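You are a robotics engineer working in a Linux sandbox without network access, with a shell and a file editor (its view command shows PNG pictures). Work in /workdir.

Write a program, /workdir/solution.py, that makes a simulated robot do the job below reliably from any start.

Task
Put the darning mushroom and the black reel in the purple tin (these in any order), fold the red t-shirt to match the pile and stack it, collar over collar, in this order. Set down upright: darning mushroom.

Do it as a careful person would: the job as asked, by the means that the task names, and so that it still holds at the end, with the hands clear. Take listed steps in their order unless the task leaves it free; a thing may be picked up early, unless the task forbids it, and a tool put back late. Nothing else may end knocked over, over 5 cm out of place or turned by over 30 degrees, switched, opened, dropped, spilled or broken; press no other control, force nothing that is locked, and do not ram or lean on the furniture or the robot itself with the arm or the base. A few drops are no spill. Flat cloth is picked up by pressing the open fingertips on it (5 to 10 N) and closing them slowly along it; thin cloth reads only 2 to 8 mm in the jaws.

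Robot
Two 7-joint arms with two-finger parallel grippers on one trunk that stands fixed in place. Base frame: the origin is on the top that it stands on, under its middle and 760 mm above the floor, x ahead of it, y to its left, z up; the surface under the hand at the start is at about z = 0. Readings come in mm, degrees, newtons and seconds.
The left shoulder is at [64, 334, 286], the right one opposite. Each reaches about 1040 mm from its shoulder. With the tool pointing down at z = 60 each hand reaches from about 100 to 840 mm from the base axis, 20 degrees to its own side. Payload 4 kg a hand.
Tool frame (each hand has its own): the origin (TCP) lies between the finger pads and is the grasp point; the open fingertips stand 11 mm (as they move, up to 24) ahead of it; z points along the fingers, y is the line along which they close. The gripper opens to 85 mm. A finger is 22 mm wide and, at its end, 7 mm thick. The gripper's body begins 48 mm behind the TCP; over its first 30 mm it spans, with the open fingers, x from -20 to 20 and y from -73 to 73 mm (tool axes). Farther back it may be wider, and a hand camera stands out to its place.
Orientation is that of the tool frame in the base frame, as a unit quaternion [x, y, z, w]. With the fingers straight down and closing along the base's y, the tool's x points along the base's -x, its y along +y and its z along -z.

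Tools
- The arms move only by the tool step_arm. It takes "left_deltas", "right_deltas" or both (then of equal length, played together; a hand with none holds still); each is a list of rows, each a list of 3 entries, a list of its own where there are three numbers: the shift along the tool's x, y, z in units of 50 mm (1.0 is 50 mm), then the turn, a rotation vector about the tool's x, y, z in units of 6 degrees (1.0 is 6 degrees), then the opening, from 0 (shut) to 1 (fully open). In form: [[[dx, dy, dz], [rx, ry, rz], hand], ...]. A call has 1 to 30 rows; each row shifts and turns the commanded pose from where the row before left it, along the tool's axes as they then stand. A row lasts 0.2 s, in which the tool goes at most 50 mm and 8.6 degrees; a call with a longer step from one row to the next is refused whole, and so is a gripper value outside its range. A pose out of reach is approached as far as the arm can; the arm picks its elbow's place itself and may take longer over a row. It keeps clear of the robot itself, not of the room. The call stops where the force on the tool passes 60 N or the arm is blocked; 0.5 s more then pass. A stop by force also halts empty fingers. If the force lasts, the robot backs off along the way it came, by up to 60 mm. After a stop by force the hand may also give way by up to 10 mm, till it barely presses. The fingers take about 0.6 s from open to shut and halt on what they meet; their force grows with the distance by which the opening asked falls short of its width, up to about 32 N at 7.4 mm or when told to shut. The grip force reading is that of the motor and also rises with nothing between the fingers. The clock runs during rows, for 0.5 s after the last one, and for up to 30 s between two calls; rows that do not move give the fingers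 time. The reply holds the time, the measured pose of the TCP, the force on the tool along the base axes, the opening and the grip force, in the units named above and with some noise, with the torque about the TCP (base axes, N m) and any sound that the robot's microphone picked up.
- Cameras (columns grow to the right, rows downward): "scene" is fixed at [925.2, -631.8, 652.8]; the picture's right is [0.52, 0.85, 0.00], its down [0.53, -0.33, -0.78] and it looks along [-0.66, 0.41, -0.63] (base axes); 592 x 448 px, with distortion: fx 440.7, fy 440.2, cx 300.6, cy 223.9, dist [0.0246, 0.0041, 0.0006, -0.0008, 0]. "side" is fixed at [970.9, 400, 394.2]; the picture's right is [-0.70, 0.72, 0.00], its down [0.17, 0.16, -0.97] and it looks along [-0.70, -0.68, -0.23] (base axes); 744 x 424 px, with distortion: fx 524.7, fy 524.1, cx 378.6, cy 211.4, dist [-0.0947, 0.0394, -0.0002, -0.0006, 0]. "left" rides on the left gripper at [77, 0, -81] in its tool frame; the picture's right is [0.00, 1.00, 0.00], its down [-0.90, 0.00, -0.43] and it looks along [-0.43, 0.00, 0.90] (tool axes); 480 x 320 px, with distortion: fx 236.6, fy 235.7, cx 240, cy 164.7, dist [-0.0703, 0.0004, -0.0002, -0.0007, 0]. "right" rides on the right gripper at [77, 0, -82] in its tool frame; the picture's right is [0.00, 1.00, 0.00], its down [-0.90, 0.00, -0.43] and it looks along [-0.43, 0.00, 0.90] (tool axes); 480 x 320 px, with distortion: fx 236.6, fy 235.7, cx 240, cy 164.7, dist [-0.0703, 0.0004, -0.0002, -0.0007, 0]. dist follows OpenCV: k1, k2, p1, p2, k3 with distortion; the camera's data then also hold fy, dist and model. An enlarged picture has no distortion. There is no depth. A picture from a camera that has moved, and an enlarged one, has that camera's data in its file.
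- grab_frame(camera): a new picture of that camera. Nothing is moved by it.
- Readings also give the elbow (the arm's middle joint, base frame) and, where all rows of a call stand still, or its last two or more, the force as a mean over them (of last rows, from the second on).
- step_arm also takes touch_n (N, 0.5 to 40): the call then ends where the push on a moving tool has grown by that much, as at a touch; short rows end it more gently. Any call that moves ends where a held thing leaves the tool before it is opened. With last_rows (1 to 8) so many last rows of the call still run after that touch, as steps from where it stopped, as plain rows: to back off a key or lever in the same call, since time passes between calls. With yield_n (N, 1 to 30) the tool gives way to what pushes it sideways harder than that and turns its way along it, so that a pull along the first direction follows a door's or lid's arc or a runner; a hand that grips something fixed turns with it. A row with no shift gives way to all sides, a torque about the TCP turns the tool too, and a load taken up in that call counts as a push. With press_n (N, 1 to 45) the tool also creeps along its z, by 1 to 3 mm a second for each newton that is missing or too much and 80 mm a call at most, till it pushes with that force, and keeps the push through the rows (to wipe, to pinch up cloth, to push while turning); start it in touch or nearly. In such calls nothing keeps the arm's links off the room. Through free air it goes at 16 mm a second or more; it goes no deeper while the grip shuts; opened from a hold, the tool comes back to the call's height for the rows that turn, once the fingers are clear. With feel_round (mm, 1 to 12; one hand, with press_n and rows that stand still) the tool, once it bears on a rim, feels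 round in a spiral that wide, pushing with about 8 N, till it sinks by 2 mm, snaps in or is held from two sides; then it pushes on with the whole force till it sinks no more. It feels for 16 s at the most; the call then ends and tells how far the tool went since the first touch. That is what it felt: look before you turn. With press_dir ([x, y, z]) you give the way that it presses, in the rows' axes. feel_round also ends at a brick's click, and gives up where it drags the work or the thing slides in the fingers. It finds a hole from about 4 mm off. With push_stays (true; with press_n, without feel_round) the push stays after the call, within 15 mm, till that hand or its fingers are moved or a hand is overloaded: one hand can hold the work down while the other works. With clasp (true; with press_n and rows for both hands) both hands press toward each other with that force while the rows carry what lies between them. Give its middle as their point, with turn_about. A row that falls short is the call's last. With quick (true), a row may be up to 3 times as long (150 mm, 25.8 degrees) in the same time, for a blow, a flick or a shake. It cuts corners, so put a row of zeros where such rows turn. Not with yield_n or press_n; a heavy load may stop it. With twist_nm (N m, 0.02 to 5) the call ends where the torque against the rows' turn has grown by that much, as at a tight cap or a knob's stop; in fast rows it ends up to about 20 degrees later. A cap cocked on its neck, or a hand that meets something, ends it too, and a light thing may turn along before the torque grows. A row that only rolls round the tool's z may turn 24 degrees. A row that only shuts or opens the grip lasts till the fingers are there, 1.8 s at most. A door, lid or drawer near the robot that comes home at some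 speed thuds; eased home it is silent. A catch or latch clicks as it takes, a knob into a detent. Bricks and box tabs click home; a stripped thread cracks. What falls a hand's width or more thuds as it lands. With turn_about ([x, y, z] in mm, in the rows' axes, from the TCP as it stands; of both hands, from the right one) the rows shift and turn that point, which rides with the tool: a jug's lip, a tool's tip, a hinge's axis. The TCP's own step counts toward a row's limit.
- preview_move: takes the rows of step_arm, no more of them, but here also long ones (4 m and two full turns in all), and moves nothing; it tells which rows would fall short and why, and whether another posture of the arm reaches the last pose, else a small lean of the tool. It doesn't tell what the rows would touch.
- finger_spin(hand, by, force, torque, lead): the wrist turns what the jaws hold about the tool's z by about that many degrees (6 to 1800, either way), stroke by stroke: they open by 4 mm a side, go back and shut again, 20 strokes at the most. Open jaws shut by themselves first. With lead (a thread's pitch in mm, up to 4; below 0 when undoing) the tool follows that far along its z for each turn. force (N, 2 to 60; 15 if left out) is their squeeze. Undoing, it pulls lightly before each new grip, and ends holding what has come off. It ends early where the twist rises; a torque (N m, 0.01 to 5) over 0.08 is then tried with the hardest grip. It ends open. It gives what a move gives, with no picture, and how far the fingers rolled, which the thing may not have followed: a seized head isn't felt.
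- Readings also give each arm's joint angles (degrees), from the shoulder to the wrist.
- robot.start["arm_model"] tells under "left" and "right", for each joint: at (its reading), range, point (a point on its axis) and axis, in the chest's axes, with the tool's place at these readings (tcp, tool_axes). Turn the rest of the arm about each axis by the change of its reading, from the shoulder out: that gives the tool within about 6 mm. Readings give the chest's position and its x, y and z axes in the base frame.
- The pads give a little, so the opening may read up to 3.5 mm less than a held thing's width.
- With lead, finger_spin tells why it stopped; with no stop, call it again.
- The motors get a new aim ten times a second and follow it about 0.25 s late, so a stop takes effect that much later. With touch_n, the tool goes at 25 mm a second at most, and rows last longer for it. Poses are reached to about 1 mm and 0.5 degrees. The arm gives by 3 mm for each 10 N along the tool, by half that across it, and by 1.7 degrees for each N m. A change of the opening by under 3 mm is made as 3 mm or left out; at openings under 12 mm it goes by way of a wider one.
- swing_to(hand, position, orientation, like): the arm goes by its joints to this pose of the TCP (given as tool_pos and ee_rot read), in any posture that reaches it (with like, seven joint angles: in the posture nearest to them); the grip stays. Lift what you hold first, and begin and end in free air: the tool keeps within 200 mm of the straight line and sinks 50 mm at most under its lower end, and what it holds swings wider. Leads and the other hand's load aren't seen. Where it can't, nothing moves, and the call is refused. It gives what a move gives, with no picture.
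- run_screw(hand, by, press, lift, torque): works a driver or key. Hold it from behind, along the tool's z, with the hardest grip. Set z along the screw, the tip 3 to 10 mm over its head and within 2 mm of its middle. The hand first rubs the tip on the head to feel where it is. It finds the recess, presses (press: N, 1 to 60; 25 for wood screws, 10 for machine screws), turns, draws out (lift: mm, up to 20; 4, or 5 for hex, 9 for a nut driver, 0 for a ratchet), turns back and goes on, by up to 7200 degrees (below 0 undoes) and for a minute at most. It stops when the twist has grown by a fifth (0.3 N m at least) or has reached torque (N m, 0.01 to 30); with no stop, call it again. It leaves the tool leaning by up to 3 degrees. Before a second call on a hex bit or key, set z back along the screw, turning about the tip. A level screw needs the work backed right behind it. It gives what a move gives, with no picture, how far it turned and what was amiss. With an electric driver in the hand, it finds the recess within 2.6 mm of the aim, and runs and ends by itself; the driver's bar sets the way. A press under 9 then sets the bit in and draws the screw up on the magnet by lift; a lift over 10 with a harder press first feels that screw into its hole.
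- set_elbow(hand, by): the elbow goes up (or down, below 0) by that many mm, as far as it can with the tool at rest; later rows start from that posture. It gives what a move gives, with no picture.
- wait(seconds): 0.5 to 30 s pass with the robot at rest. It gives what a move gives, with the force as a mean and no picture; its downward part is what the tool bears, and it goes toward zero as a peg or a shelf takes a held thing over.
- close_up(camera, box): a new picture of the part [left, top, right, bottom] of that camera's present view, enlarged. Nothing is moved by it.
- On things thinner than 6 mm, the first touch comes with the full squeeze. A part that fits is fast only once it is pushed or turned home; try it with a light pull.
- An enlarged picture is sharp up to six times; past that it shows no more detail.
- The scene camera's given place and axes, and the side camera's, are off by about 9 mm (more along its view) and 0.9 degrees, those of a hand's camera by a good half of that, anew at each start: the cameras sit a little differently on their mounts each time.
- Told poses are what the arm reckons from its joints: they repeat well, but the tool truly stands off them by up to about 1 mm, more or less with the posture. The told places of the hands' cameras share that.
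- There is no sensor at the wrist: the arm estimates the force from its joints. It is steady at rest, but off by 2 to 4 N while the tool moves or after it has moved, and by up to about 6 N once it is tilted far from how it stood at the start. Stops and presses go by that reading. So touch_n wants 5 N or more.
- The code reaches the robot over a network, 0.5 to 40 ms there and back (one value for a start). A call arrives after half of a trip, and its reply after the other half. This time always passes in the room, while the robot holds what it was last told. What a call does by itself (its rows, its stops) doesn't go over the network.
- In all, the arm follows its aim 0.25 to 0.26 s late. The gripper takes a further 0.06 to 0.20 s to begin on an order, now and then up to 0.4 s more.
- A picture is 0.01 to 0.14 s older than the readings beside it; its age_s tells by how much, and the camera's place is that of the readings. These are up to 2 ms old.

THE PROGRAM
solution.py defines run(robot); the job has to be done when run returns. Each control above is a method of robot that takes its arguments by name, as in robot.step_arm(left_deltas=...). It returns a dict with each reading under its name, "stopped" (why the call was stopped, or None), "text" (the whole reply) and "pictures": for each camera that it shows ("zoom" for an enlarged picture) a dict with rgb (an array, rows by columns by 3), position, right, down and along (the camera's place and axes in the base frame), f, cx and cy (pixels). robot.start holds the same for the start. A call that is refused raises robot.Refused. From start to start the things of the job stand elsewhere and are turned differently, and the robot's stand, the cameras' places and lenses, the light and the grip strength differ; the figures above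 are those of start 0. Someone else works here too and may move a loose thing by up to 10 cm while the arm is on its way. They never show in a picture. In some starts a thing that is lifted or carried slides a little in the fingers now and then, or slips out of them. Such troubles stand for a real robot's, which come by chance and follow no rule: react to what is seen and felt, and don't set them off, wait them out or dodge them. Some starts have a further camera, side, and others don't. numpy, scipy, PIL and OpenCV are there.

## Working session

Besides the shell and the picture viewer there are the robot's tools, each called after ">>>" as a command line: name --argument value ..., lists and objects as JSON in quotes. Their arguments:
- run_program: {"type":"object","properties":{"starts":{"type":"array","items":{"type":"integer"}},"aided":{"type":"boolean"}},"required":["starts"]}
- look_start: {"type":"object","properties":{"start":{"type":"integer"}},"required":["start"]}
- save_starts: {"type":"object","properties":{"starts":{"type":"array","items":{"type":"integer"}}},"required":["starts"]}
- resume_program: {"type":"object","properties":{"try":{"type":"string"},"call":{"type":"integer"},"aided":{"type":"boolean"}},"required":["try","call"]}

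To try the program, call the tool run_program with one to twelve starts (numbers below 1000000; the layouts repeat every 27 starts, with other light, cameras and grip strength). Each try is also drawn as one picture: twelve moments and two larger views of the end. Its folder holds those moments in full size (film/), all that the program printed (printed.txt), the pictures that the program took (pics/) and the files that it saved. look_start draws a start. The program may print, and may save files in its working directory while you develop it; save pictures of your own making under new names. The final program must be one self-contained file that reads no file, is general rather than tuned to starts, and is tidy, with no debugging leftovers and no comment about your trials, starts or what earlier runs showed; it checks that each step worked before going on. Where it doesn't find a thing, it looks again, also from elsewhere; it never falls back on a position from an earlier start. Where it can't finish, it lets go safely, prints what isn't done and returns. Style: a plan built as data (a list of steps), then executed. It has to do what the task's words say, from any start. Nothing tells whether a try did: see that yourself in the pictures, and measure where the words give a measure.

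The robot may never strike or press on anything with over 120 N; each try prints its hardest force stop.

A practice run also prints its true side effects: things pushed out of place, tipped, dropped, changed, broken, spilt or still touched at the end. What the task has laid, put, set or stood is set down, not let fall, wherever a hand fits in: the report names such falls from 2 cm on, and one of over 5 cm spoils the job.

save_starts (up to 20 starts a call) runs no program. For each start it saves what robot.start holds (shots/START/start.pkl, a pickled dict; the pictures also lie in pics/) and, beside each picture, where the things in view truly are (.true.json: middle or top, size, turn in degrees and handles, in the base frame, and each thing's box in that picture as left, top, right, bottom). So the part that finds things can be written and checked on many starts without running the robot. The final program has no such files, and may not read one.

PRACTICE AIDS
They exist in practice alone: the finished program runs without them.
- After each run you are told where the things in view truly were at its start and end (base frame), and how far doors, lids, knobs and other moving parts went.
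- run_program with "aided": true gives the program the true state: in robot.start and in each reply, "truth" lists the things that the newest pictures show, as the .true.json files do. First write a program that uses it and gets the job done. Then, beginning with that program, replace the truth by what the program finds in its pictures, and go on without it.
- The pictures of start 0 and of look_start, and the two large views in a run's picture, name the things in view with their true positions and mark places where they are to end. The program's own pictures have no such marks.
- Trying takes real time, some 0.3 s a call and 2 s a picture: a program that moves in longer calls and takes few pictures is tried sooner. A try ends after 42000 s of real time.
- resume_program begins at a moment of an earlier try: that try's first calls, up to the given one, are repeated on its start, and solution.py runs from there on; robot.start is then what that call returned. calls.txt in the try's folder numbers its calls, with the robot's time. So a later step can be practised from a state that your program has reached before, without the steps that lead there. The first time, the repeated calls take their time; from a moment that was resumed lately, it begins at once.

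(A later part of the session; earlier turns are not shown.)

```bash
cd /workdir; cat src/c_sight.py src/d_shirt.py
```

```text
# ---------------------------------------------------------------- sight

class View:
    """A picture with its camera; `hidden` marks the pixels that the robot itself covers."""

    def __init__(self, picture, gains=1.0):
        self.rgb = (picture["rgb"] * gains).astype(np.float32)
        self.position = np.array(picture["position"], float)
        self.axes = np.array([picture[name] for name in ("right", "down", "along")], float)
        self.focal = np.array([picture["f"], picture.get("fy", picture["f"])], float)
        self.centre = np.array([picture["cx"], picture["cy"]], float)
        self.lens = np.array(picture.get("dist") if picture.get("dist") is not None else np.zeros(5), float)
        self.hidden = np.zeros(self.rgb.shape[:2], np.uint8)

    def project(self, points):
        """Pixels of points, far outside the picture for those that the lens does not see."""
        local = (points - self.position) @ self.axes.T
        depth = np.maximum(local[..., 2], 1.0)
        x, y = local[..., 0] / depth, local[..., 1] / depth
        square = np.minimum(x * x + y * y, 2.5)
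        k1, k2, p1, p2, k3 = self.lens
        scale = 1 + square * (k1 + square * (k2 + square * k3))
        bent = np.stack([x * scale + 2 * p1 * x * y + p2 * (square + 2 * x * x),
                         y * scale + p1 * (square + 2 * y * y) + 2 * p2 * x * y], -1)
        return (bent * self.focal + self.centre).clip(-4000, 4000)

    def hide_balls(self, balls, radii):
        height, width = self.hidden.shape
        pixels = np.stack(np.meshgrid(np.arange(1.5, width, 4), np.arange(1.5, height, 4)), -1)
        matrix = np.array([[self.focal[0], 0, self.centre[0]], [0, self.focal[1], self.centre[1]], [0, 0, 1]])
        flat = cv2.undistortPoints(pixels.reshape(-1, 1, 2), matrix, self.lens)[:, 0]
        offsets = balls - self.position
        along = (unit(np.c_[flat, np.ones(len(flat))] @ self.axes) @ offsets.T).clip(0)
        covered = (dot(offsets, offsets) - along ** 2 < radii ** 2).any(1).reshape(pixels.shape[:2])
        self.hidden |= cv2.resize(covered.astype(np.uint8), (width, height), interpolation=cv2.INTER_NEAREST)

    def hide_fingers(self, pose):
        half, tip = pose[GAP] / 2, finger_length(pose[GAP])
        for side in (1, -1):
            corners = np.array([(x * width, side * y, z) for x in (1, -1) for width, y, z in (
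                (14, half - 3, tip + 4), (14, half + 12, tip + 4), (15, half - 3, tip - 42),
                (17, half + 24, tip - 36), (22, 0, -52), (22, 76, -45), (22, 76, -75), (22, 0, -75))])
            pixels = self.project(tcp_of(pose) + corners @ axes_of(pose).T)
            cv2.fillConvexPoly(self.hidden, cv2.convexHull(pixels.astype(np.int32)), 1)

    def from_above(self, sheet, z):
        """The picture laid on the level z, and where that level is in sight."""
        pixels = self.project(np.dstack([sheet.points, np.full(sheet.points.shape[:2], z)])).astype(np.float32)
        seen = cv2.remap(1 - self.hidden, pixels, None, cv2.INTER_NEAREST, borderValue=0) > 0
        return cv2.remap(self.rgb, pixels, None, cv2.INTER_LINEAR, borderMode=cv2.BORDER_REPLICATE), seen


def tints(rgb):
    """Log ratios red to green and green to blue, and the brightness."""
    smooth = cv2.GaussianBlur(rgb.astype(np.float32), (0, 0), 0.8) + 3
    log = np.log(smooth)
    return log[..., 0] - log[..., 1], log[..., 1] - log[..., 2], smooth.max(-1)


def between(value, low, high):
    return (value > low) & (value < high)


def white_gains(rgb):
    """Gains for red, green and blue that make the greyish parts of a picture grey."""
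    warm, yellow, bright = tints(rgb)
    greyish = between(warm, -0.16, 0.2) & between(yellow, -0.16, 0.24) & (bright > 45)
    return np.exp([-np.median(warm[greyish]), 0, np.median(yellow[greyish])]) if greyish.any() else 1.0


def is_red(rgb):
    warm, yellow, bright = tints(rgb)
    return (warm > 0.48) & between(yellow, -0.2, 0.46) & (bright > 24)


def is_purple(rgb):
    warm, yellow, _ = tints(rgb)
    return (warm > 0.15) & (yellow < -0.45)


def is_yellow(rgb):
    warm, yellow, bright = tints(rgb)
    return between(warm, -0.02, 0.25) & between(yellow, 0.5, 1.15) & (bright > 0.55 * np.median(bright))


def is_pale_wood(rgb):
    warm, yellow, bright = tints(rgb)
    return between(warm, 0.12, 0.42) & between(yellow, 0.1, 0.46) & (bright > 25)


def table_tops(rgb):
    """Masks of the two kinds of table top: brown wood and plain grey."""
    warm, yellow, bright = tints(rgb)
    wood = between(warm, 0.18, 0.8) & (yellow > 0.18)
    return wood, between(warm, -0.1, 0.22) & between(yellow, -0.12, 0.36) & (bright > 0.45 * np.median(bright))


def largest(mask):
    labels, count = ndimage.label(mask)
    return labels == 1 + np.bincount(labels.ravel())[1:].argmax() if count else mask


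def disc(radius):
    return cv2.getStructuringElement(cv2.MORPH_ELLIPSE, (2 * int(radius) + 1,) * 2)


def opened(mask, radius):
    return cv2.morphologyEx(mask.astype(np.uint8), cv2.MORPH_OPEN, disc(radius)) > 0


def closed(mask, radius):
    return cv2.morphologyEx(mask.astype(np.uint8), cv2.MORPH_CLOSE, disc(radius)) > 0


def silhouette(views, sheet, z, colour):
    """The largest shape of that colour on the level z; each view fills in what those before it do not see."""
    mask = np.zeros(sheet.points.shape[:2], bool)
    known = mask.copy()
    for view in views:
        rgb, seen = view.from_above(sheet, z)
        mask |= colour(rgb) & seen & ~known
        known |= seen
    return ndimage.binary_fill_holes(largest(opened(mask, 1))), known


def rectangle(sheet, mask):
    """The frame of the smallest rectangle round a mask, with its axis along the longer side, and its size."""
    centre, size, angle = cv2.minAreaRect(sheet.points[mask].astype(np.float32))
    return Frame(np.array(centre), toward(angle + 90 * (size[1] > size[0]))), np.array([max(size), min(size)])


def convex_hull(points):
    return cv2.convexHull(points.astype(np.float32))[:, 0]


def corners_of(frame, length, width):
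    return np.array([frame.at(u * length / 2, v * width / 2) for u, v in ((1, 1), (-1, 1), (-1, -1), (1, -1))])


def camera_offset(views, gaps, pose):
    """How far a hand's camera sits from its told place, in tool axes, by two views of the fingers at these gaps."""
    probes = np.array([
        (11, side * (gap / 2 + across), finger_length(gap) - back, inside)
        for gap in gaps for side in (1, -1) for inside in (1, -1) for place in (1, 2.5, 4, 5.5)
        for depth in (0.6, 1.7, 3.2) for across, back in ((place, inside * depth), (7 - inside * depth, place))])
    change = np.log(views[0].rgb + 12) - np.log(views[1].rgb + 12)
    change = cv2.GaussianBlur(change - np.median(change[:150], (0, 1)), (0, 0), 0.6)
    fingers, axes = cv2.GaussianBlur((norm(change) / 0.42).clip(0, 1), (0, 0), 0.7), axes_of(pose)

    def misfit(offset):
        pixels = views[0].project(tcp_of(pose) + (probes[:, :3] - offset[..., None, :]) @ axes.T)
        return -ndimage.map_coordinates(fingers, np.moveaxis(pixels[..., ::-1], -1, 0), order=1) @ probes[:, 3]

    offsets = np.array(list(itertools.product(np.arange(-22.5, 23, 1.5), repeat=3)))
    guess = offsets[np.concatenate([misfit(part) for part in np.array_split(offsets, 31)]).argmin()]
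    fit = optimize.minimize(misfit, guess, method="Nelder-Mead",
                            options={"initial_simplex": guess + np.r_[np.zeros((1, 3)), np.eye(3)], "xatol": 0.05})
    return fit.x if -fit.fun > 0.1 * len(probes) else np.zeros(3)


class Eyes:
    """Takes pictures, and brings a hand's camera to where it sees well."""

    def __init__(self, robot, arms):
        self.robot, self.arms, self.planner = robot, arms, arms.planner
        self.fixed = [camera for camera in robot.start["pictures"] if camera not in HANDS]
        self.gains = {camera: white_gains(picture["rgb"]) for camera, picture in robot.start["pictures"].items()}
        self.offsets, self.mounts = {hand: np.zeros(3) for hand in HANDS}, {}

    def calibrate(self):
        """Finds where each hand's camera sits by watching its own fingers close."""
        views, gaps = [], []
        for gap in (OPEN, 40):
            self.arms.shift(HANDS, gap=gap, rows=2)
            self.arms.shift(HANDS, gap=gap)
            views.append({hand: self.view(hand) for hand in HANDS})
            gaps.append({hand: self.arms.gap(hand) for hand in HANDS})
        for hand in HANDS:
            view, pose = views[1][hand], self.arms.now(hand)
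            offset = camera_offset([both[hand] for both in views], [both[hand] for both in gaps], pose)
            self.offsets[hand] += offset
            self.mounts[hand] = (view.position - pose[:3]) @ axes_of(pose) + offset, view.axes @ axes_of(pose)

    def view(self, camera):
        return self.prepared(camera, self.robot.grab_frame(camera=camera)["pictures"][camera])

    def close_up(self, camera, view, points):
        """An enlarged picture of the part of a view that holds these points."""
        pixels, size = view.project(points), np.array(view.rgb.shape[1::-1])
        half = np.clip((np.ptp(pixels, axis=0) / size).max(), 1 / 6, 0.98) * size / 2
        middle = np.clip((pixels.min(0) + pixels.max(0)) / 2, half, size - half)
        box = [int(value) for value in np.r_[middle - half, middle + half]]
        return self.prepared(camera, self.robot.close_up(camera=camera, box=box)["pictures"]["zoom"])

    def prepared(self, camera, picture):
        view = View(picture, self.gains[camera])
        if camera in HANDS:
            view.position += axes_of(self.arms.now(camera)) @ self.offsets[camera]
        for hand in HANDS:
            pose, first = self.arms.now(hand), len(HAND_BALLS) * (hand == camera)
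            view.hide_balls(self.planner.balls(hand, pose)[first:], RADII[first:])
            if hand == camera:
                view.hide_fingers(moved(pose, gap=self.arms.gap(hand)))
        return view

    def vantages(self, hand, points, heights):
        """For each yaw, the cost and the pose that sees these points best."""
        (mount, lens), centre, now = self.mounts[hand], points.mean(0), self.arms.pose[hand]
        rays = np.array([np.r_[radius * toward(angle), -height] for height in heights
                         for radius in (0, 60, 130, 210, 300) for angle in np.arange(0, 360, 30 if radius else 360)])
        leans = unit(rays[:, :2]) * np.degrees(np.arctan2(norm(rays[:, :2]), -rays[:, 2]))[:, None]
        for yaw in self.planner.bearing(hand, centre) + np.arange(-105, 106, 15):
            tilts = leans + 13 * toward(yaw)
            axes = tool_axes(yaw, tilts)
            aim = Aim(centre - rays - axes @ mount, yaw, max(now[GAP], 40), tilts, tilts)
            local = (points - centre + rays[:, None]) @ axes @ lens.T
            column, row = local[..., 0] / local[..., 2], local[..., 1] / local[..., 2]
            unseen = (np.abs(column) - 0.9).clip(0) + (-row - 0.62).clip(0) + (row - 0.14).clip(0)
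            balls, cost = self.planner.options(hand, aim)
            cost += over(200 - norm(balls[..., :2] - self.planner.shoulder[other_hand(hand)][:2]).min(1), 50)
            cost = (cost + 80 * unseen.mean(1) + (norm(leans) / 22) ** 2
                    - rays[:, 2] / 150 + norm(aim.point - now[:3]) / 900 + abs(yaw - now[YAW]) / 200)
            yield cost.min(), hand, aim.pose(cost.argmin())

    def overlook(self, points, heights):
        """Moves the better hand over these points; gives the hand and its view."""
        _, hand, pose = min((option for hand in HANDS for option in self.vantages(hand, points, heights)),
                            key=lambda option: option[0])
        camera = pose[:3] + axes_of(pose) @ self.mounts[hand][0]
        sight = np.concatenate([points + share * (camera - points) for share in np.arange(0.2, 1, 0.1)])
        with suppress(Shortfall):
            self.arms.travel({hand: pose}, sight=sight)
        return hand, self.view(hand)

    def search(self, colour, z, area):
        """The rough place of a coloured thing of about that area, from where the cameras are or from elsewhere."""
        sheet = Sheet((400, 0), 700, 5.0)
        places = itertools.product((350, 620), (0, -330, 330))
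        for view in itertools.chain(map(self.view, self.fixed[:1] + list(HANDS)), (
                self.overlook(at_level(ring(np.array(place), 200), 0), (560,))[1] for place in places)):
            mask = silhouette([view], sheet, z, colour)[0]
            if sheet.area(mask) > 0.35 * area:
                return sheet.points[mask].mean(0)
        raise Trouble("a thing of the job is nowhere to be seen")

    def inspect(self, colour, z, area, expected, heights=(360, 440, 520, 600)):
        """The whole shape of a coloured thing from above: the hand that saw it, its view, the raster and the mask."""
        for attempt in range(4):
            centre = (expected.min(0) + expected.max(0)) / 2
            hand, view = self.overlook(at_level(expected + (30 + 15 * attempt) * unit(expected - centre), z), heights)
            sheet = Sheet(centre, 440, 2.0)
            mask, known = silhouette([view], sheet, z, colour)
            if sheet.area(mask) < 0.3 * area:
                expected = ring(self.search(colour, z, area), 150)
            elif attempt == 3 or known[ndimage.binary_dilation(mask, iterations=4)].all():
                return hand, view, sheet, mask
            else:
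                outline = sheet.outline(mask)
                expected = outline[::len(outline) // 14]
        raise Trouble("a thing of the job is nowhere to be seen")


def at_level(points, z):
    return np.c_[points, np.full(len(points), z)]


def ring(centre, radius, count=10):
    return centre + radius * toward(np.arange(count) * 360 / count)


# ---------------------------------------------------------------- the shirt

def mirrored(half):
    half = np.array(half, float)
    return np.r_[half, half[::-1] * [1, -1]]


# Landmarks of one half of the flat shirt: along it from the hem, and across from its middle.
HEM, ARMPIT, CUFF_FOOT, CUFF_TOP = (0, 158), (266, 160), (256, 200), (335, 248)
SHOULDER, NECK, NAPE = (392, 165), (440, 54), (423, 0)
PATTERN = mirrored([HEM, ARMPIT, CUFF_FOOT, CUFF_TOP, SHOULDER, NECK, (426, 28), NAPE])
TUCKED_PATTERN = mirrored([(22, 150), (266, 154), (266, 182), (355, 186), (384, 160), (434, 54), (420, 28)])
PATTERN_SHEET = Sheet((200, 0), 520, 2.0)
SHIRT_AREA = PATTERN_SHEET.area(PATTERN_SHEET.fill(PATTERN))
SHIRT_MIDDLE = np.array([230.0, 0.0])
CORNERS = {(name, side): np.array(place, float) * [1, side]
           for name, place in (("hem", HEM), ("cuff", CUFF_TOP)) for side in (1, -1)}
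CORNER_INWARD = {(name, side): unit(way) * [1, side]
                 for name, way in (("hem", (1, -1)), ("cuff", (-0.1, -1))) for side in (1, -1)}
SHOULDER_FOLDS = [((along, 200), (along, -200)) for along in (320, 350, 385)]
SLANTING_FOLDS = [((0, -150), (325, 225)), ((0, -150), (190, 160)), ((0, 165), (430, 95))]


class Lie:
    """A way for the shirt to lie: flat, or with all that is beyond a fold turned in, and its sleeves out or tucked."""

    def __init__(self, fold=None, side=1):
        sheet, self.folded, self.level = PATTERN_SHEET, fold is not None, fold in SHOULDER_FOLDS
        beyond = np.full(sheet.points.shape[:2], -np.inf)
        if self.folded:
            start, end = np.array(fold, float)
            beyond = Frame(start, unit(end - start)).local(sheet.points * [1, side])[..., 1]
        most, least = sheet.fill(PATTERN) & (beyond < 10), sheet.fill(TUCKED_PATTERN) & (beyond < -10)
        self.errors = np.maximum(sheet.distance(most), -sheet.distance(least)).clip(0, 30)
        self.middle = sheet.points[most].mean(0)
        self.corners = [corner for corner, place in CORNERS.items() if sheet.read(beyond, place) < 45]

    def misfit(self, frame, points):
        return PATTERN_SHEET.read(self.errors, frame.local(points)).mean(-1) + 0.5 * self.folded


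LIES = [Lie(), *map(Lie, SHOULDER_FOLDS), *(Lie(fold, side) for fold in SLANTING_FOLDS for side in (1, -1))]


@dataclass
class Tip:
    """A place on the cloth's outline; `share` is how much of the ground around it is cloth."""
    point: np.ndarray
    inward: np.ndarray
    share: float


class Cloth:
    """The shirt as seen from above."""

    def __init__(self, sheet, mask, rgb):
        self.sheet, self.mask, self.rgb = sheet, mask, rgb
        self.points = sheet.points[mask]
        self.centre = self.points.mean(0)
        self.outline = sheet.outline(mask)
        self.spread = sheet.area(mask) / SHIRT_AREA
        self.distances = sheet.distance(mask)

    def distance(self, points):
        return self.sheet.read(self.distances, points)

    def tip_at(self, point, radius=35.0):
        around = self.points[norm(self.points - point) < radius]
        return Tip(point, unit(around.mean(0) - point), len(around) * self.sheet.step ** 2 / (np.pi * radius ** 2))

    def tips(self):
        """The corners of the outline, the sharpest first."""
        around = disc(35 / self.sheet.step).astype(np.float32)
        share = self.sheet.read(cv2.filter2D(self.mask.astype(np.float32), -1, around / around.sum()), self.outline)
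        tips = []
        for index in np.argsort(share):
            if (share[index] < 0.45 or not tips) and all(norm(self.outline[index] - tip.point) > 45 for tip in tips):
                tips.append(self.tip_at(self.outline[index]))
        return tips

    def fit(self, lie):
        """The misfit and the frame with which that lie explains the outline best."""
        points = self.outline[::max(1, len(self.outline) // 140)]

        def misfit(middle, angle):
            return lie.misfit(Frame(Frame(middle[..., None, :], toward(angle)).at(*-lie.middle), toward(angle)), points)

        middles = self.centre + list(itertools.product(np.arange(-24.0, 25, 8), repeat=2))
        angles = np.arange(0.0, 360, 5)
        costs = np.array([misfit(middles, angle) for angle in angles])
        guesses = [np.r_[middles[costs[k].argmin()], angles[k]] for k in np.argsort(costs.min(1))[:2]]
        best = min((optimize.minimize(lambda p: misfit(p[:2], p[2]), guess, method="Nelder-Mead", options={
            "initial_simplex": guess + np.r_[np.zeros((1, 3)), np.diag([6.0, 6.0, 2.0])], "xatol": 0.3, "fatol": 1e-2})
            for guess in guesses), key=lambda fit: fit.fun)
        return best.fun, Frame(Frame(best.x[:2], toward(best.x[2])).at(*-lie.middle), toward(best.x[2]))

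    def recognise(self):
        """The lie that explains the outline best and its frame, or None for both."""
        fits = [(*self.fit(lie), lie) for lie in LIES] if self.spread > 0.5 else []
        misfit, frame, lie = min(fits, key=lambda fit: fit[0], default=(np.inf, None, None))
        return (lie, frame) if misfit < 9.5 else (None, None)

    def corners(self, lie, frame):
        """The tips that lie where the shirt has its corners; for one that is turned in, the nearest edge."""
        found, tips = {}, self.tips()
        for corner in lie.corners:
            place, inward = frame.at(*CORNERS[corner]), frame.turned(CORNER_INWARD[corner])
            near = [tip for tip in tips if norm(tip.point - place) < 62 and tip.inward @ inward > 0.5]
            distances = norm(self.outline - place)
            if near:
                found[corner] = min(near, key=lambda tip: norm(tip.point - place) + 200 * tip.share)
            elif distances.min() < 80:
                found[corner] = self.tip_at(self.outline[distances.argmin()])
        return found

    def ridges(self):
        """The share of the cloth that is lighter or darker than its surroundings."""
        light, inside = np.log(self.rgb.sum(-1) + 9), (self.distances < -4).astype(np.float32)
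        fine, coarse = (cv2.GaussianBlur(light * inside, (0, 0), blur)
                        / cv2.GaussianBlur(inside, (0, 0), blur).clip(1e-3) for blur in (2, 15))
        return (np.abs(fine - coarse)[self.distances < -12] > 0.08).mean()

    def roughness(self, frame):
        """Under 1 for a shirt that lies flat and smooth in this frame."""
        errors = PATTERN_SHEET.read(LIES[0].errors, frame.local(self.outline))
        return max(errors.mean() / 2, np.percentile(errors, 96) / 13, self.ridges() / 0.24)

    def extent(self, frame):
        """The least and the greatest place that the cloth covers along and across a frame."""
        return np.percentile(frame.local(self.outline), [1, 99], axis=0)


def neckline(view, nape, z, colour):
    """How clearly a close view shows the seam of a front neckline behind this frame, which points out of the neck."""
    sheet = Sheet(nape.at(-35), 130, 1.0)
    rgb, seen = view.from_above(sheet, z)
    light = cv2.GaussianBlur(np.log(rgb.sum(-1) + 9), (0, 0), 1.1)
    inside = sheet.distance(ndimage.binary_fill_holes(closed(colour(rgb), 3)) & seen) < -22

    def shifted(image, by):
        return cv2.warpAffine(image, np.c_[np.eye(2), -by[::-1]], image.shape, borderMode=cv2.BORDER_REPLICATE)

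    normals, seams = toward(heading(-nape.axis) + np.arange(-50, 51, 25)), []
    for normal in normals:
        smooth = np.mean([shifted(light, along * left_of(normal)) for along in np.arange(-9, 10, 1.5)], 0)
        seam = np.minimum(shifted(smooth, 5 * normal), shifted(smooth, -5 * normal)) - smooth
        seams.append(ndimage.maximum_filter(seam * inside, 7))
    near = norm(sheet.points - nape.at(-50)) < 42
    arcs = ([shifted(seam, radius * (normal + nape.axis)) for seam, normal in zip(seams, normals)]
            for radius in (38, 46, 55, 66))
    return max(np.sort(arc, 0)[1][near].max() for arc in arcs)
```

```bash
cd /workdir; cat src/e_tin.py src/f_desk.py src/j_job.py
```

```text
# ---------------------------------------------------------------- the tin

BOARD_TOP, TIN_FLOOR, TIN_RIM, TIN_SIZE = 9.0, 13.0, 45.0, np.array([150.0, 100.0])
MATCH, SLOT, HOVER = 0.58, 31.0, 47.0
MUSHROOM_PROFILE = ((0, 26), (6, 27), (15, 10), (64, 11))
REEL_RINGS = ((0, 2, 4, 5, 6.5, 9.5, 11.5, 12.5), (-0.7, -0.55, 0.9, 0.6, -0.3, -0.3, 0.8, 0.85))


def find_mushroom(view, near, radius, base):
    """Its place, by the outline that it has in this view when it stands, and the match from 0 to 1."""
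    sheet, patch, place = Sheet(near, radius + 70, 1.5), Sheet((0, 0), 120, 1.5), near
    rgb, seen = view.from_above(sheet, base)
    evidence = opened(is_pale_wood(rgb) & seen, 3).astype(np.float32)
    for reach in (radius, 15):
        eye = view.position - np.r_[place, base]
        rims = [(ring(np.zeros(2), r, 16) * eye[2] - eye[:2] * h) / (eye[2] - h) for h, r in MUSHROOM_PROFILE]
        solid = np.any([patch.fill(convex_hull(np.r_[a, b])) for a, b in zip(rims, rims[1:])], 0)
        around = between(patch.distance(solid), 4, 15)
        score = cv2.filter2D(evidence, -1, (solid / solid.sum() - 2 * around / around.sum()).astype(np.float32))
        score[norm(sheet.points - place) > reach] = -1
        place = sheet.points[score > score.max() - 0.02].mean(0)
    return place, score.max()


def find_reel(view, near, radius, base):
    """Its place, by the light and dark rings on its top, and the match from 0 to 1."""
    sheet, radii = Sheet(near, radius + 15, 0.75), norm(Sheet((0, 0), 12.75, 0.75).points)
    rgb, seen = view.from_above(sheet, base + 40)
    light, (warm, yellow, _) = np.log(rgb.sum(-1) + 9), tints(rgb)
    weights = (radii < 12.5) / np.maximum(radii, 2)
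    weights /= weights.sum()
    rings = np.interp(radii, *REEL_RINGS)
    rings -= (weights * rings).sum()

    def mean(image, factor=1.0):
        return cv2.filter2D(image.astype(np.float32), -1, (weights * factor).astype(np.float32))

    score = mean(light, rings) / np.sqrt((mean(light ** 2) - mean(light) ** 2 + 0.01) * (weights * rings ** 2).sum())
    score[(norm(sheet.points - near) > radius) | (mean(seen) < 0.6) | (mean(np.hypot(warm, yellow)) > 0.35)] = 0
    return sheet.points.reshape(-1, 2)[score.argmax()], score.max()


@dataclass(frozen=True)
class Thing:
    """A round thing that stands upright; its profile lists (height, radius) from the foot up."""
    name: str
    find: object
    profile: tuple
    grip_height: float
    grip_width: float


MUSHROOM = Thing("darning mushroom", find_mushroom, MUSHROOM_PROFILE, 50, 21)
REEL = Thing("black reel", find_reel, ((0, 13), (40, 13)), 33, 25)


class Tin:
    """Puts things into the purple tin."""

    def __init__(self, eyes):
        self.eyes, self.arms, self.planner = eyes, eyes.arms, eyes.planner
        self.frame = Frame(eyes.search(is_purple, TIN_RIM, TIN_SIZE.prod()), np.array([1.0, 0.0]))
        self.places = {}

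    def level(self, place):
        return TIN_FLOOR if (np.abs(self.frame.local(place)) < TIN_SIZE / 2 - 8).all() else BOARD_TOP

    def track(self, view):
        """Fits the tin's rim to a view that may show only a part of it; tells whether it shows enough."""
        sheet = Sheet(self.frame.origin, 220, 2.0)
        rgb, seen = view.from_above(sheet, TIN_RIM)
        purple = is_purple(rgb) & seen
        if sheet.area(purple) < 0.09 * TIN_SIZE.prod():
            return False
        outside = seen & ~ndimage.binary_fill_holes(purple) & ~is_pale_wood(rgb)
        evidence, patch, fits = (purple - 0.5 * outside).astype(np.float32), Sheet((0, 0), 120, 2.0), []
        eye = view.position - np.r_[self.frame.origin, BOARD_TOP]
        for angle in heading(self.frame.axis) + np.arange(-90, 90, 3):
            rim = corners_of(Frame(np.zeros(2), toward(angle)), *TIN_SIZE)
            foot = 0.96 * rim + (eye[:2] - rim) * (TIN_RIM - BOARD_TOP) / eye[2]
            solid = patch.fill(convex_hull(np.r_[rim, foot]))
            score = cv2.filter2D(evidence, -1, solid.astype(np.float32))
            score -= 3 * norm(sheet.points - self.frame.origin).clip(0, 60)
            fits.append((score.max(), Frame(sheet.points[score > score.max() - 3].mean(0), toward(angle))))
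        before, stowed = self.frame, list(filter(self.is_stowed, self.places))
        self.frame = max(fits, key=lambda fit: fit[0])[1]
        if norm(self.frame.origin - before.origin) > 15:
            self.places.update({thing: self.frame.at(*before.local(self.places[thing])) for thing in stowed})
        return True

    def locate(self, thing, view, near, radius):
        """Notes the thing's place if this view shows it standing; tells whether it does."""
        place, match = thing.find(view, near, radius, self.level(near))
        if match > MATCH:
            self.places[thing] = thing.find(view, place, 15, self.level(place))[0]
        return match > MATCH

    def look_closely(self, thing, hand, view, others=()):
        """Enlarges the likeliest part of a view, and then the other parts, till one shows the thing."""
        spots = [thing.find(view, self.frame.origin, 290, BOARD_TOP)[0], *others]
        return any(self.locate(thing, self.eyes.close_up(hand, view, at_level(ring(spot, 100), BOARD_TOP)), spot, 150)
                   for spot in spots)

    def look_for(self, thing):
        """Finds the tin and a thing in or around it, from above and then from other sides."""
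        for shift in np.r_[np.zeros((1, 2)), ring(np.zeros(2), 150, 4)]:
            centre = (self.places.get(thing, self.frame.origin) + self.frame.origin) / 2 + shift
            hand, view = self.eyes.overlook(at_level(ring(centre, 180), BOARD_TOP), (420, 480))
            if not self.track(view):
                self.frame = Frame(self.eyes.search(is_purple, TIN_RIM, TIN_SIZE.prod()), self.frame.axis)
            elif self.look_closely(thing, hand, view, ring(self.frame.origin, 140, 5)):
                self.look_closely(REEL if thing == MUSHROOM else MUSHROOM, hand, view)
                return
        raise Trouble(f"the {thing.name} is not to be seen standing")

    def target(self, thing):
        """The half of the tin that is farther from the other thing, be that inside or still outside."""
        others = [place for other, place in self.places.items() if other != thing] or [self.frame.at(SLOT)]
        return max((self.frame.at(way * SLOT) for way in (1, -1)), key=lambda half: norm(half - others[0]))

    def obstacles(self, thing):
        """The place, radius and top of each part of the rim and of the other thing."""
        rim = corners_of(self.frame, *TIN_SIZE)
        obstacles = [(a + share * (b - a), 4, TIN_RIM) for a, b in zip(rim, np.roll(rim, 1, 0))
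                     for share in np.arange(0, 1, 0.1)]
        return obstacles + [(spot, radius, self.level(spot) + height) for other, spot in self.places.items()
                            for height, radius in other.profile[1:] if other != thing]

    def grasp_options(self, hand, thing, place, base, yaw, leans):
        """Costs of holding the thing there with the hand leaning about its closing line, and the aim."""
        tilts = leans[:, None] * toward(yaw)
        axes = tool_axes(yaw, tilts)
        centre = np.r_[place, base + thing.grip_height]
        aim = Aim(centre + FINGERTIP * axes[..., 2], yaw, thing.grip_width + 28, tilts=tilts)
        half = aim.gap / 2
        fingers = centre + np.array([(x, side * y, z) for x in (-13, 13) for side in (1, -1) for y, z in (
            (half + 7, 22), (half + 12, 0), (half + 24, -20), (66, -45), (73, -70))]) @ axes.transpose(0, 2, 1)
        room = np.min([np.hypot((norm(fingers[..., :2] - spot) - radius).clip(0), (fingers[..., 2] - top).clip(0))
                       for spot, radius, top in self.obstacles(thing)], (0, 2))
        raised = replace(aim, point=aim.point + [0, 0, 70])
        return (np.maximum(self.planner.options(hand, aim)[1], self.planner.options(hand, raised)[1])
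                + over(14 - room, 6)), aim

    def plan(self, thing, hands):
        """The hand and its poses for taking the thing and for setting it down, with the same lean."""
        leans, best = np.arange(-48.0, 49, 6), None
        place, target = self.places[thing], self.target(thing)
        for hand in hands:
            yaws = self.planner.bearing(hand, place) + np.arange(-150, 151, 15)
            picks = [self.grasp_options(hand, thing, place, self.level(place), yaw, leans) for yaw in yaws]
            puts = [self.grasp_options(hand, thing, target, TIN_FLOOR, yaw, leans) for yaw in yaws]
            for (pick_cost, pick), (put_cost, put) in itertools.product(picks, puts):
                cost = (pick_cost + put_cost + abs(put.yaw - pick.yaw) / 120
                        + abs(pick.yaw - self.arms.pose[hand][YAW]) / 300)
                if best is None or cost.min() < best[0]:
                    best = cost.min(), hand, *(aim.pose(cost.argmin()) for aim in (pick, put))
        if best[0] > 4 * FEASIBLE:
            raise Trouble(f"no hand can get at the {thing.name}")
        return best[1:]

    def approach(self, thing):
        """Hovers just over the thing until a last look finds it under the fingers."""
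        for _ in range(3):
            planned = self.places[thing]
            hand, pick, put = self.plan(thing, HANDS)
            self.arms.travel({hand: moved(pick, up=HOVER)}, later=[{hand: pick}, {hand: put}])
            if not self.locate(thing, self.eyes.view(hand), planned, 70):
                break
            if norm(self.places[thing] - planned) < 18:
                return hand, moved(pick, self.places[thing] - planned), put
        raise Trouble(f"the {thing.name} is not where it was seen")

    def check_hold(self, hand, thing):
        if abs(self.arms.gap(hand) - thing.grip_width) > 8:
            raise Trouble(f"the {thing.name} is not in the fingers")

    def is_stowed(self, thing):
        return thing in self.places and self.level(self.places[thing]) == TIN_FLOOR

    def pick_up(self, thing, hand, pick):
        arms = self.arms
        arms.move({hand: moved(pick, up=HOVER)}, {hand: moved(pick, up=12)}, {hand: pick}, step=25)
        if abs(arms.gap(hand) - pick[GAP]) > 3 or norm(arms.force(hand)) > 15:
            arms.shift([hand], up=HOVER + 20)
            raise Trouble(f"a finger has met the {thing.name}")
        arms.shift([hand], gap=thing.grip_width + 6)
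        arms.shift([hand], gap=0)
        self.check_hold(hand, thing)

    def retrack(self, hand, higher):
        """Finds the tin again from the carrying hand, if need be from a higher pose."""
        if not self.track(self.eyes.view(hand)):
            self.arms.carry([{hand: higher}])
            if not self.track(self.eyes.view(hand)):
                raise Trouble("the tin is out of sight")

    def set_down(self, thing, hand, put):
        """Carries the held thing low over what is in its way and stands it in the tin, wherever that now is."""
        arms, target = self.arms, self.target(thing)
        way = np.linspace(self.places[thing], target, 30)
        tops = [top for spot, radius, top in self.obstacles(thing) if norm(way - spot).min() < radius + 36]
        clear = max(tops + [TIN_RIM]) + 13 - TIN_FLOOR
        arms.move({hand: moved(arms.pose[hand], up=clear + 4)}, {hand: moved(put, up=clear)}, step=22)
        touches = []
        for inward in (0.0, 0.25, 0.5):
            self.check_hold(hand, thing)
            self.retrack(hand, moved(put, up=clear + 130))
            place = moved(put, self.target(thing) + inward * (self.frame.origin - self.target(thing)) - target)
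            arms.move({hand: moved(place, up=clear)}, step=15)
            arms.move({hand: moved(place, up=-14)}, step=3, touch_n=5)
            touches.append(arms.pose[hand][2] - put[2])
            if touches[-1] < 7 or len(touches) == 3 or len(touches) == 2 and np.ptp(touches) < 2.5:
                break
            arms.move({hand: moved(place, up=clear)}, step=22)
        arms.shift([hand], gap=thing.grip_width + 14, rows=3)
        arms.shift([hand], up=90, step=25)

    def stow(self, thing):
        self.look_for(thing)
        if not self.is_stowed(thing):
            hand, pick, put = self.approach(thing)
            self.pick_up(thing, hand, pick)
            self.set_down(thing, hand, moved(put, gap=0))
            if not self.locate(thing, self.eyes.view(hand), self.target(thing), 40):
                self.look_for(thing)
        if not self.is_stowed(thing):
            raise Trouble(f"the {thing.name} is not seen standing in the tin")


# ---------------------------------------------------------------- the desk

PILE_TOP, PILE_EDGE, PILE_RIM, PILE_AREA = 51.0, 42.0, 11.0, 40000.0
WORK_DEPTH, TALL_HEIGHT = 595.0, 220.0


class Desk:
    """The pile, with its axis from collar to bottom edge, and the free part of the table beside it."""

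    def __init__(self, eyes, tin):
        self.eyes, self.tin = eyes, tin
        self.pile = self.pile_size = None
        self.shirt_place = eyes.search(is_red, 20, 0.2 * SHIRT_AREA)
        views = [self.find_pile(ring(eyes.search(is_yellow, PILE_TOP, PILE_AREA), 160))]
        across = self.pile.local(self.shirt_place)[1]
        for along in (-40, -165, -290):
            strip = corners_of(Frame(self.pile.at(along, across), self.pile.axis), 330, 660)
            views.append(eyes.overlook(at_level(strip, 0), (520, 600))[1])
        self.sheet = Sheet(self.pile.at(-150, across), 800, 4.0)
        free = self.free_ground(views)
        self.clearances = self.sheet.distance(~free & (self.overhang(self.sheet.points) < -10))
        self.places = self.sheet.points[::6, ::6][free[::6, ::6]]

    def find_pile(self, expected):
        hand, view, sheet, mask = self.eyes.inspect(is_yellow, PILE_EDGE, PILE_AREA, expected)
        frame, size = rectangle(sheet, opened(mask, 3))
        if not 0.75 < size.prod() / PILE_AREA < 1.3:
            raise Trouble("the pile is not seen clearly")
        close = self.eyes.close_up(hand, view, at_level(corners_of(frame, *size + 30), PILE_TOP))
        ends = [neckline(close, Frame(frame.at(way * (size[0] / 2 - 14)), way * frame.axis), PILE_TOP, is_yellow)
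                for way in (1, -1)]
        self.pile, self.pile_size = Frame(frame.origin, frame.axis * np.sign(ends[1] - ends[0])), size + PILE_RIM
        return view

    def overhang(self, points):
        """How far points lie beyond the table, which is trusted only as far out as the pile's board reaches."""
        return dot(points - self.pile.origin, self.pile.axis) - (self.pile_size[0] / 2 + 24)

    def free_ground(self, views):
        sheet = self.sheet
        wood, plain, shirt = (np.zeros(sheet.points.shape[:2], bool) for _ in range(3))
        for view in views:
            rgb, seen = view.from_above(sheet, 0)
            for mask, match in zip((wood, plain, shirt), (*table_tops(rgb), is_red(rgb))):
                mask |= match & seen
        shirt = sheet.distance(largest(opened(shirt, 2))) < 25
        blocked = sheet.fill(corners_of(self.pile, *self.pile_size + 27)) | (self.overhang(sheet.points) > 0)
        blocked |= sheet.distance(sheet.fill(corners_of(self.tin.frame, *TIN_SIZE))) < 28
        for centre, radius, _ in self.eyes.planner.columns:
            blocked |= norm(sheet.points - centre) < radius + 5
        plain = largest(opened(closed(plain, 1) & ~blocked, 3) | shirt)
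        free = closed(opened(wood, 1) | plain, 3) & ~blocked
        labels = ndimage.label(~free)[0]
        specks = (np.bincount(labels.ravel()) * sheet.step ** 2 < 700)[labels]
        return largest(opened(free | specks, 12))

    def heights(self, points):
        """How high the things at these places may be; at the back of the desk they may be tall."""
        clearance, at_back = self.sheet.read(self.clearances, points), self.overhang(points) < -WORK_DEPTH
        by_pile = (np.abs(self.pile.local(points)) < self.pile_size / 2 + (0, 50)).all(-1)
        return np.select([by_pile, at_back & (clearance < 75), clearance < 25],
                         [PILE_EDGE, TALL_HEIGHT, CLUTTER_HEIGHT])

    def level(self, point):
        return PILE_TOP * (np.abs(self.pile.local(point)) < self.pile_size / 2 + 5).all()

    def crowding(self, points, overhang=0.0):
        """A cost for cloth at these places."""
        return over(24 - self.sheet.read(self.clearances, points), 14) + over(self.overhang(points) - overhang, 12)


# ---------------------------------------------------------------- the job

class Job:
    """The robot's parts, and what has been found of the things."""

    def __init__(self, robot):
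        self.arms = Arms(robot, Planner(robot.start))
        self.eyes = Eyes(robot, self.arms)
        self.tin = self.shirt = None

    def find_tin(self):
        self.tin = Tin(self.eyes)

    def survey_desk(self):
        desk = Desk(self.eyes, self.tin)
        self.arms.planner.heights = desk.heights
        self.shirt = Shirt(self.eyes, desk)

    def let_go(self):
        """Lowers whatever the hands may hold till they touch, opens them and raises them."""
        arms = self.arms
        holding = [hand for hand in HANDS if arms.pose[hand][GAP] == 0 and arms.gap(hand) > HELD_GAP]
        with suppress(Trouble):
            if holding:
                arms.carry([{hand: moved(arms.pose[hand], up=min(0, 90 - arms.pose[hand][2])) for hand in holding}])
                arms.move({hand: moved(arms.pose[hand], up=min(0, 15 - arms.pose[hand][2])) for hand in holding},
                          step=5, touch_n=6)
        for hand in HANDS:
            with suppress(Trouble):
                if arms.pose[hand][GAP] < 40:
                    arms.shift([hand], gap=42)
                if arms.pose[hand][2] < 110:
                    arms.shift([hand], up=110 - arms.pose[hand][2])


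@dataclass
class Step:
    """A part of the job; the plan goes on without one that is not needed by those after it."""
    name: str
    action: object
    tries: int = 5
    needed: bool = True


SPREAD = Step("spread the shirt face down", lambda job: job.shirt.spread(), 8)
PLAN = [
    Step("calibrate the hand cameras", lambda job: job.eyes.calibrate()),
    Step("find the tin", lambda job: job.find_tin()),
    Step("stand the darning mushroom in the tin", lambda job: job.tin.stow(MUSHROOM), needed=False),
    Step("stand the black reel in the tin", lambda job: job.tin.stow(REEL), needed=False),
    Step("survey the desk", lambda job: job.survey_desk()),
    SPREAD,
    Step("fold in the shirt's left side", lambda job: job.shirt.fold_side(1)),
    Step("fold in the shirt's right side", lambda job: job.shirt.fold_side(-1)),
    Step("fold the shirt's upper half down", lambda job: job.shirt.halve()),
    Step("stack the shirt on the pile", lambda job: job.shirt.stack()),
]


def run(robot):
    job, index, failures, undone = Job(robot), 0, [0] * len(PLAN), []
    while index < len(PLAN):
        step = PLAN[index]
        try:
            step.action(job)
            index += 1
        except (Trouble, robot.Refused) as trouble:
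            print(f"{step.name}: {trouble}")
            job.let_go()
            failures[index] += 1
            if failures[index] < step.tries:
                index = PLAN.index(SPREAD) if isinstance(trouble, Untidy) else index
            else:
                end = len(PLAN) if step.needed else index + 1
                undone, index = undone + [left.name for left in PLAN[index:end]], end
    print("not done: " + "; ".join(undone) if undone else "all steps are done")
```

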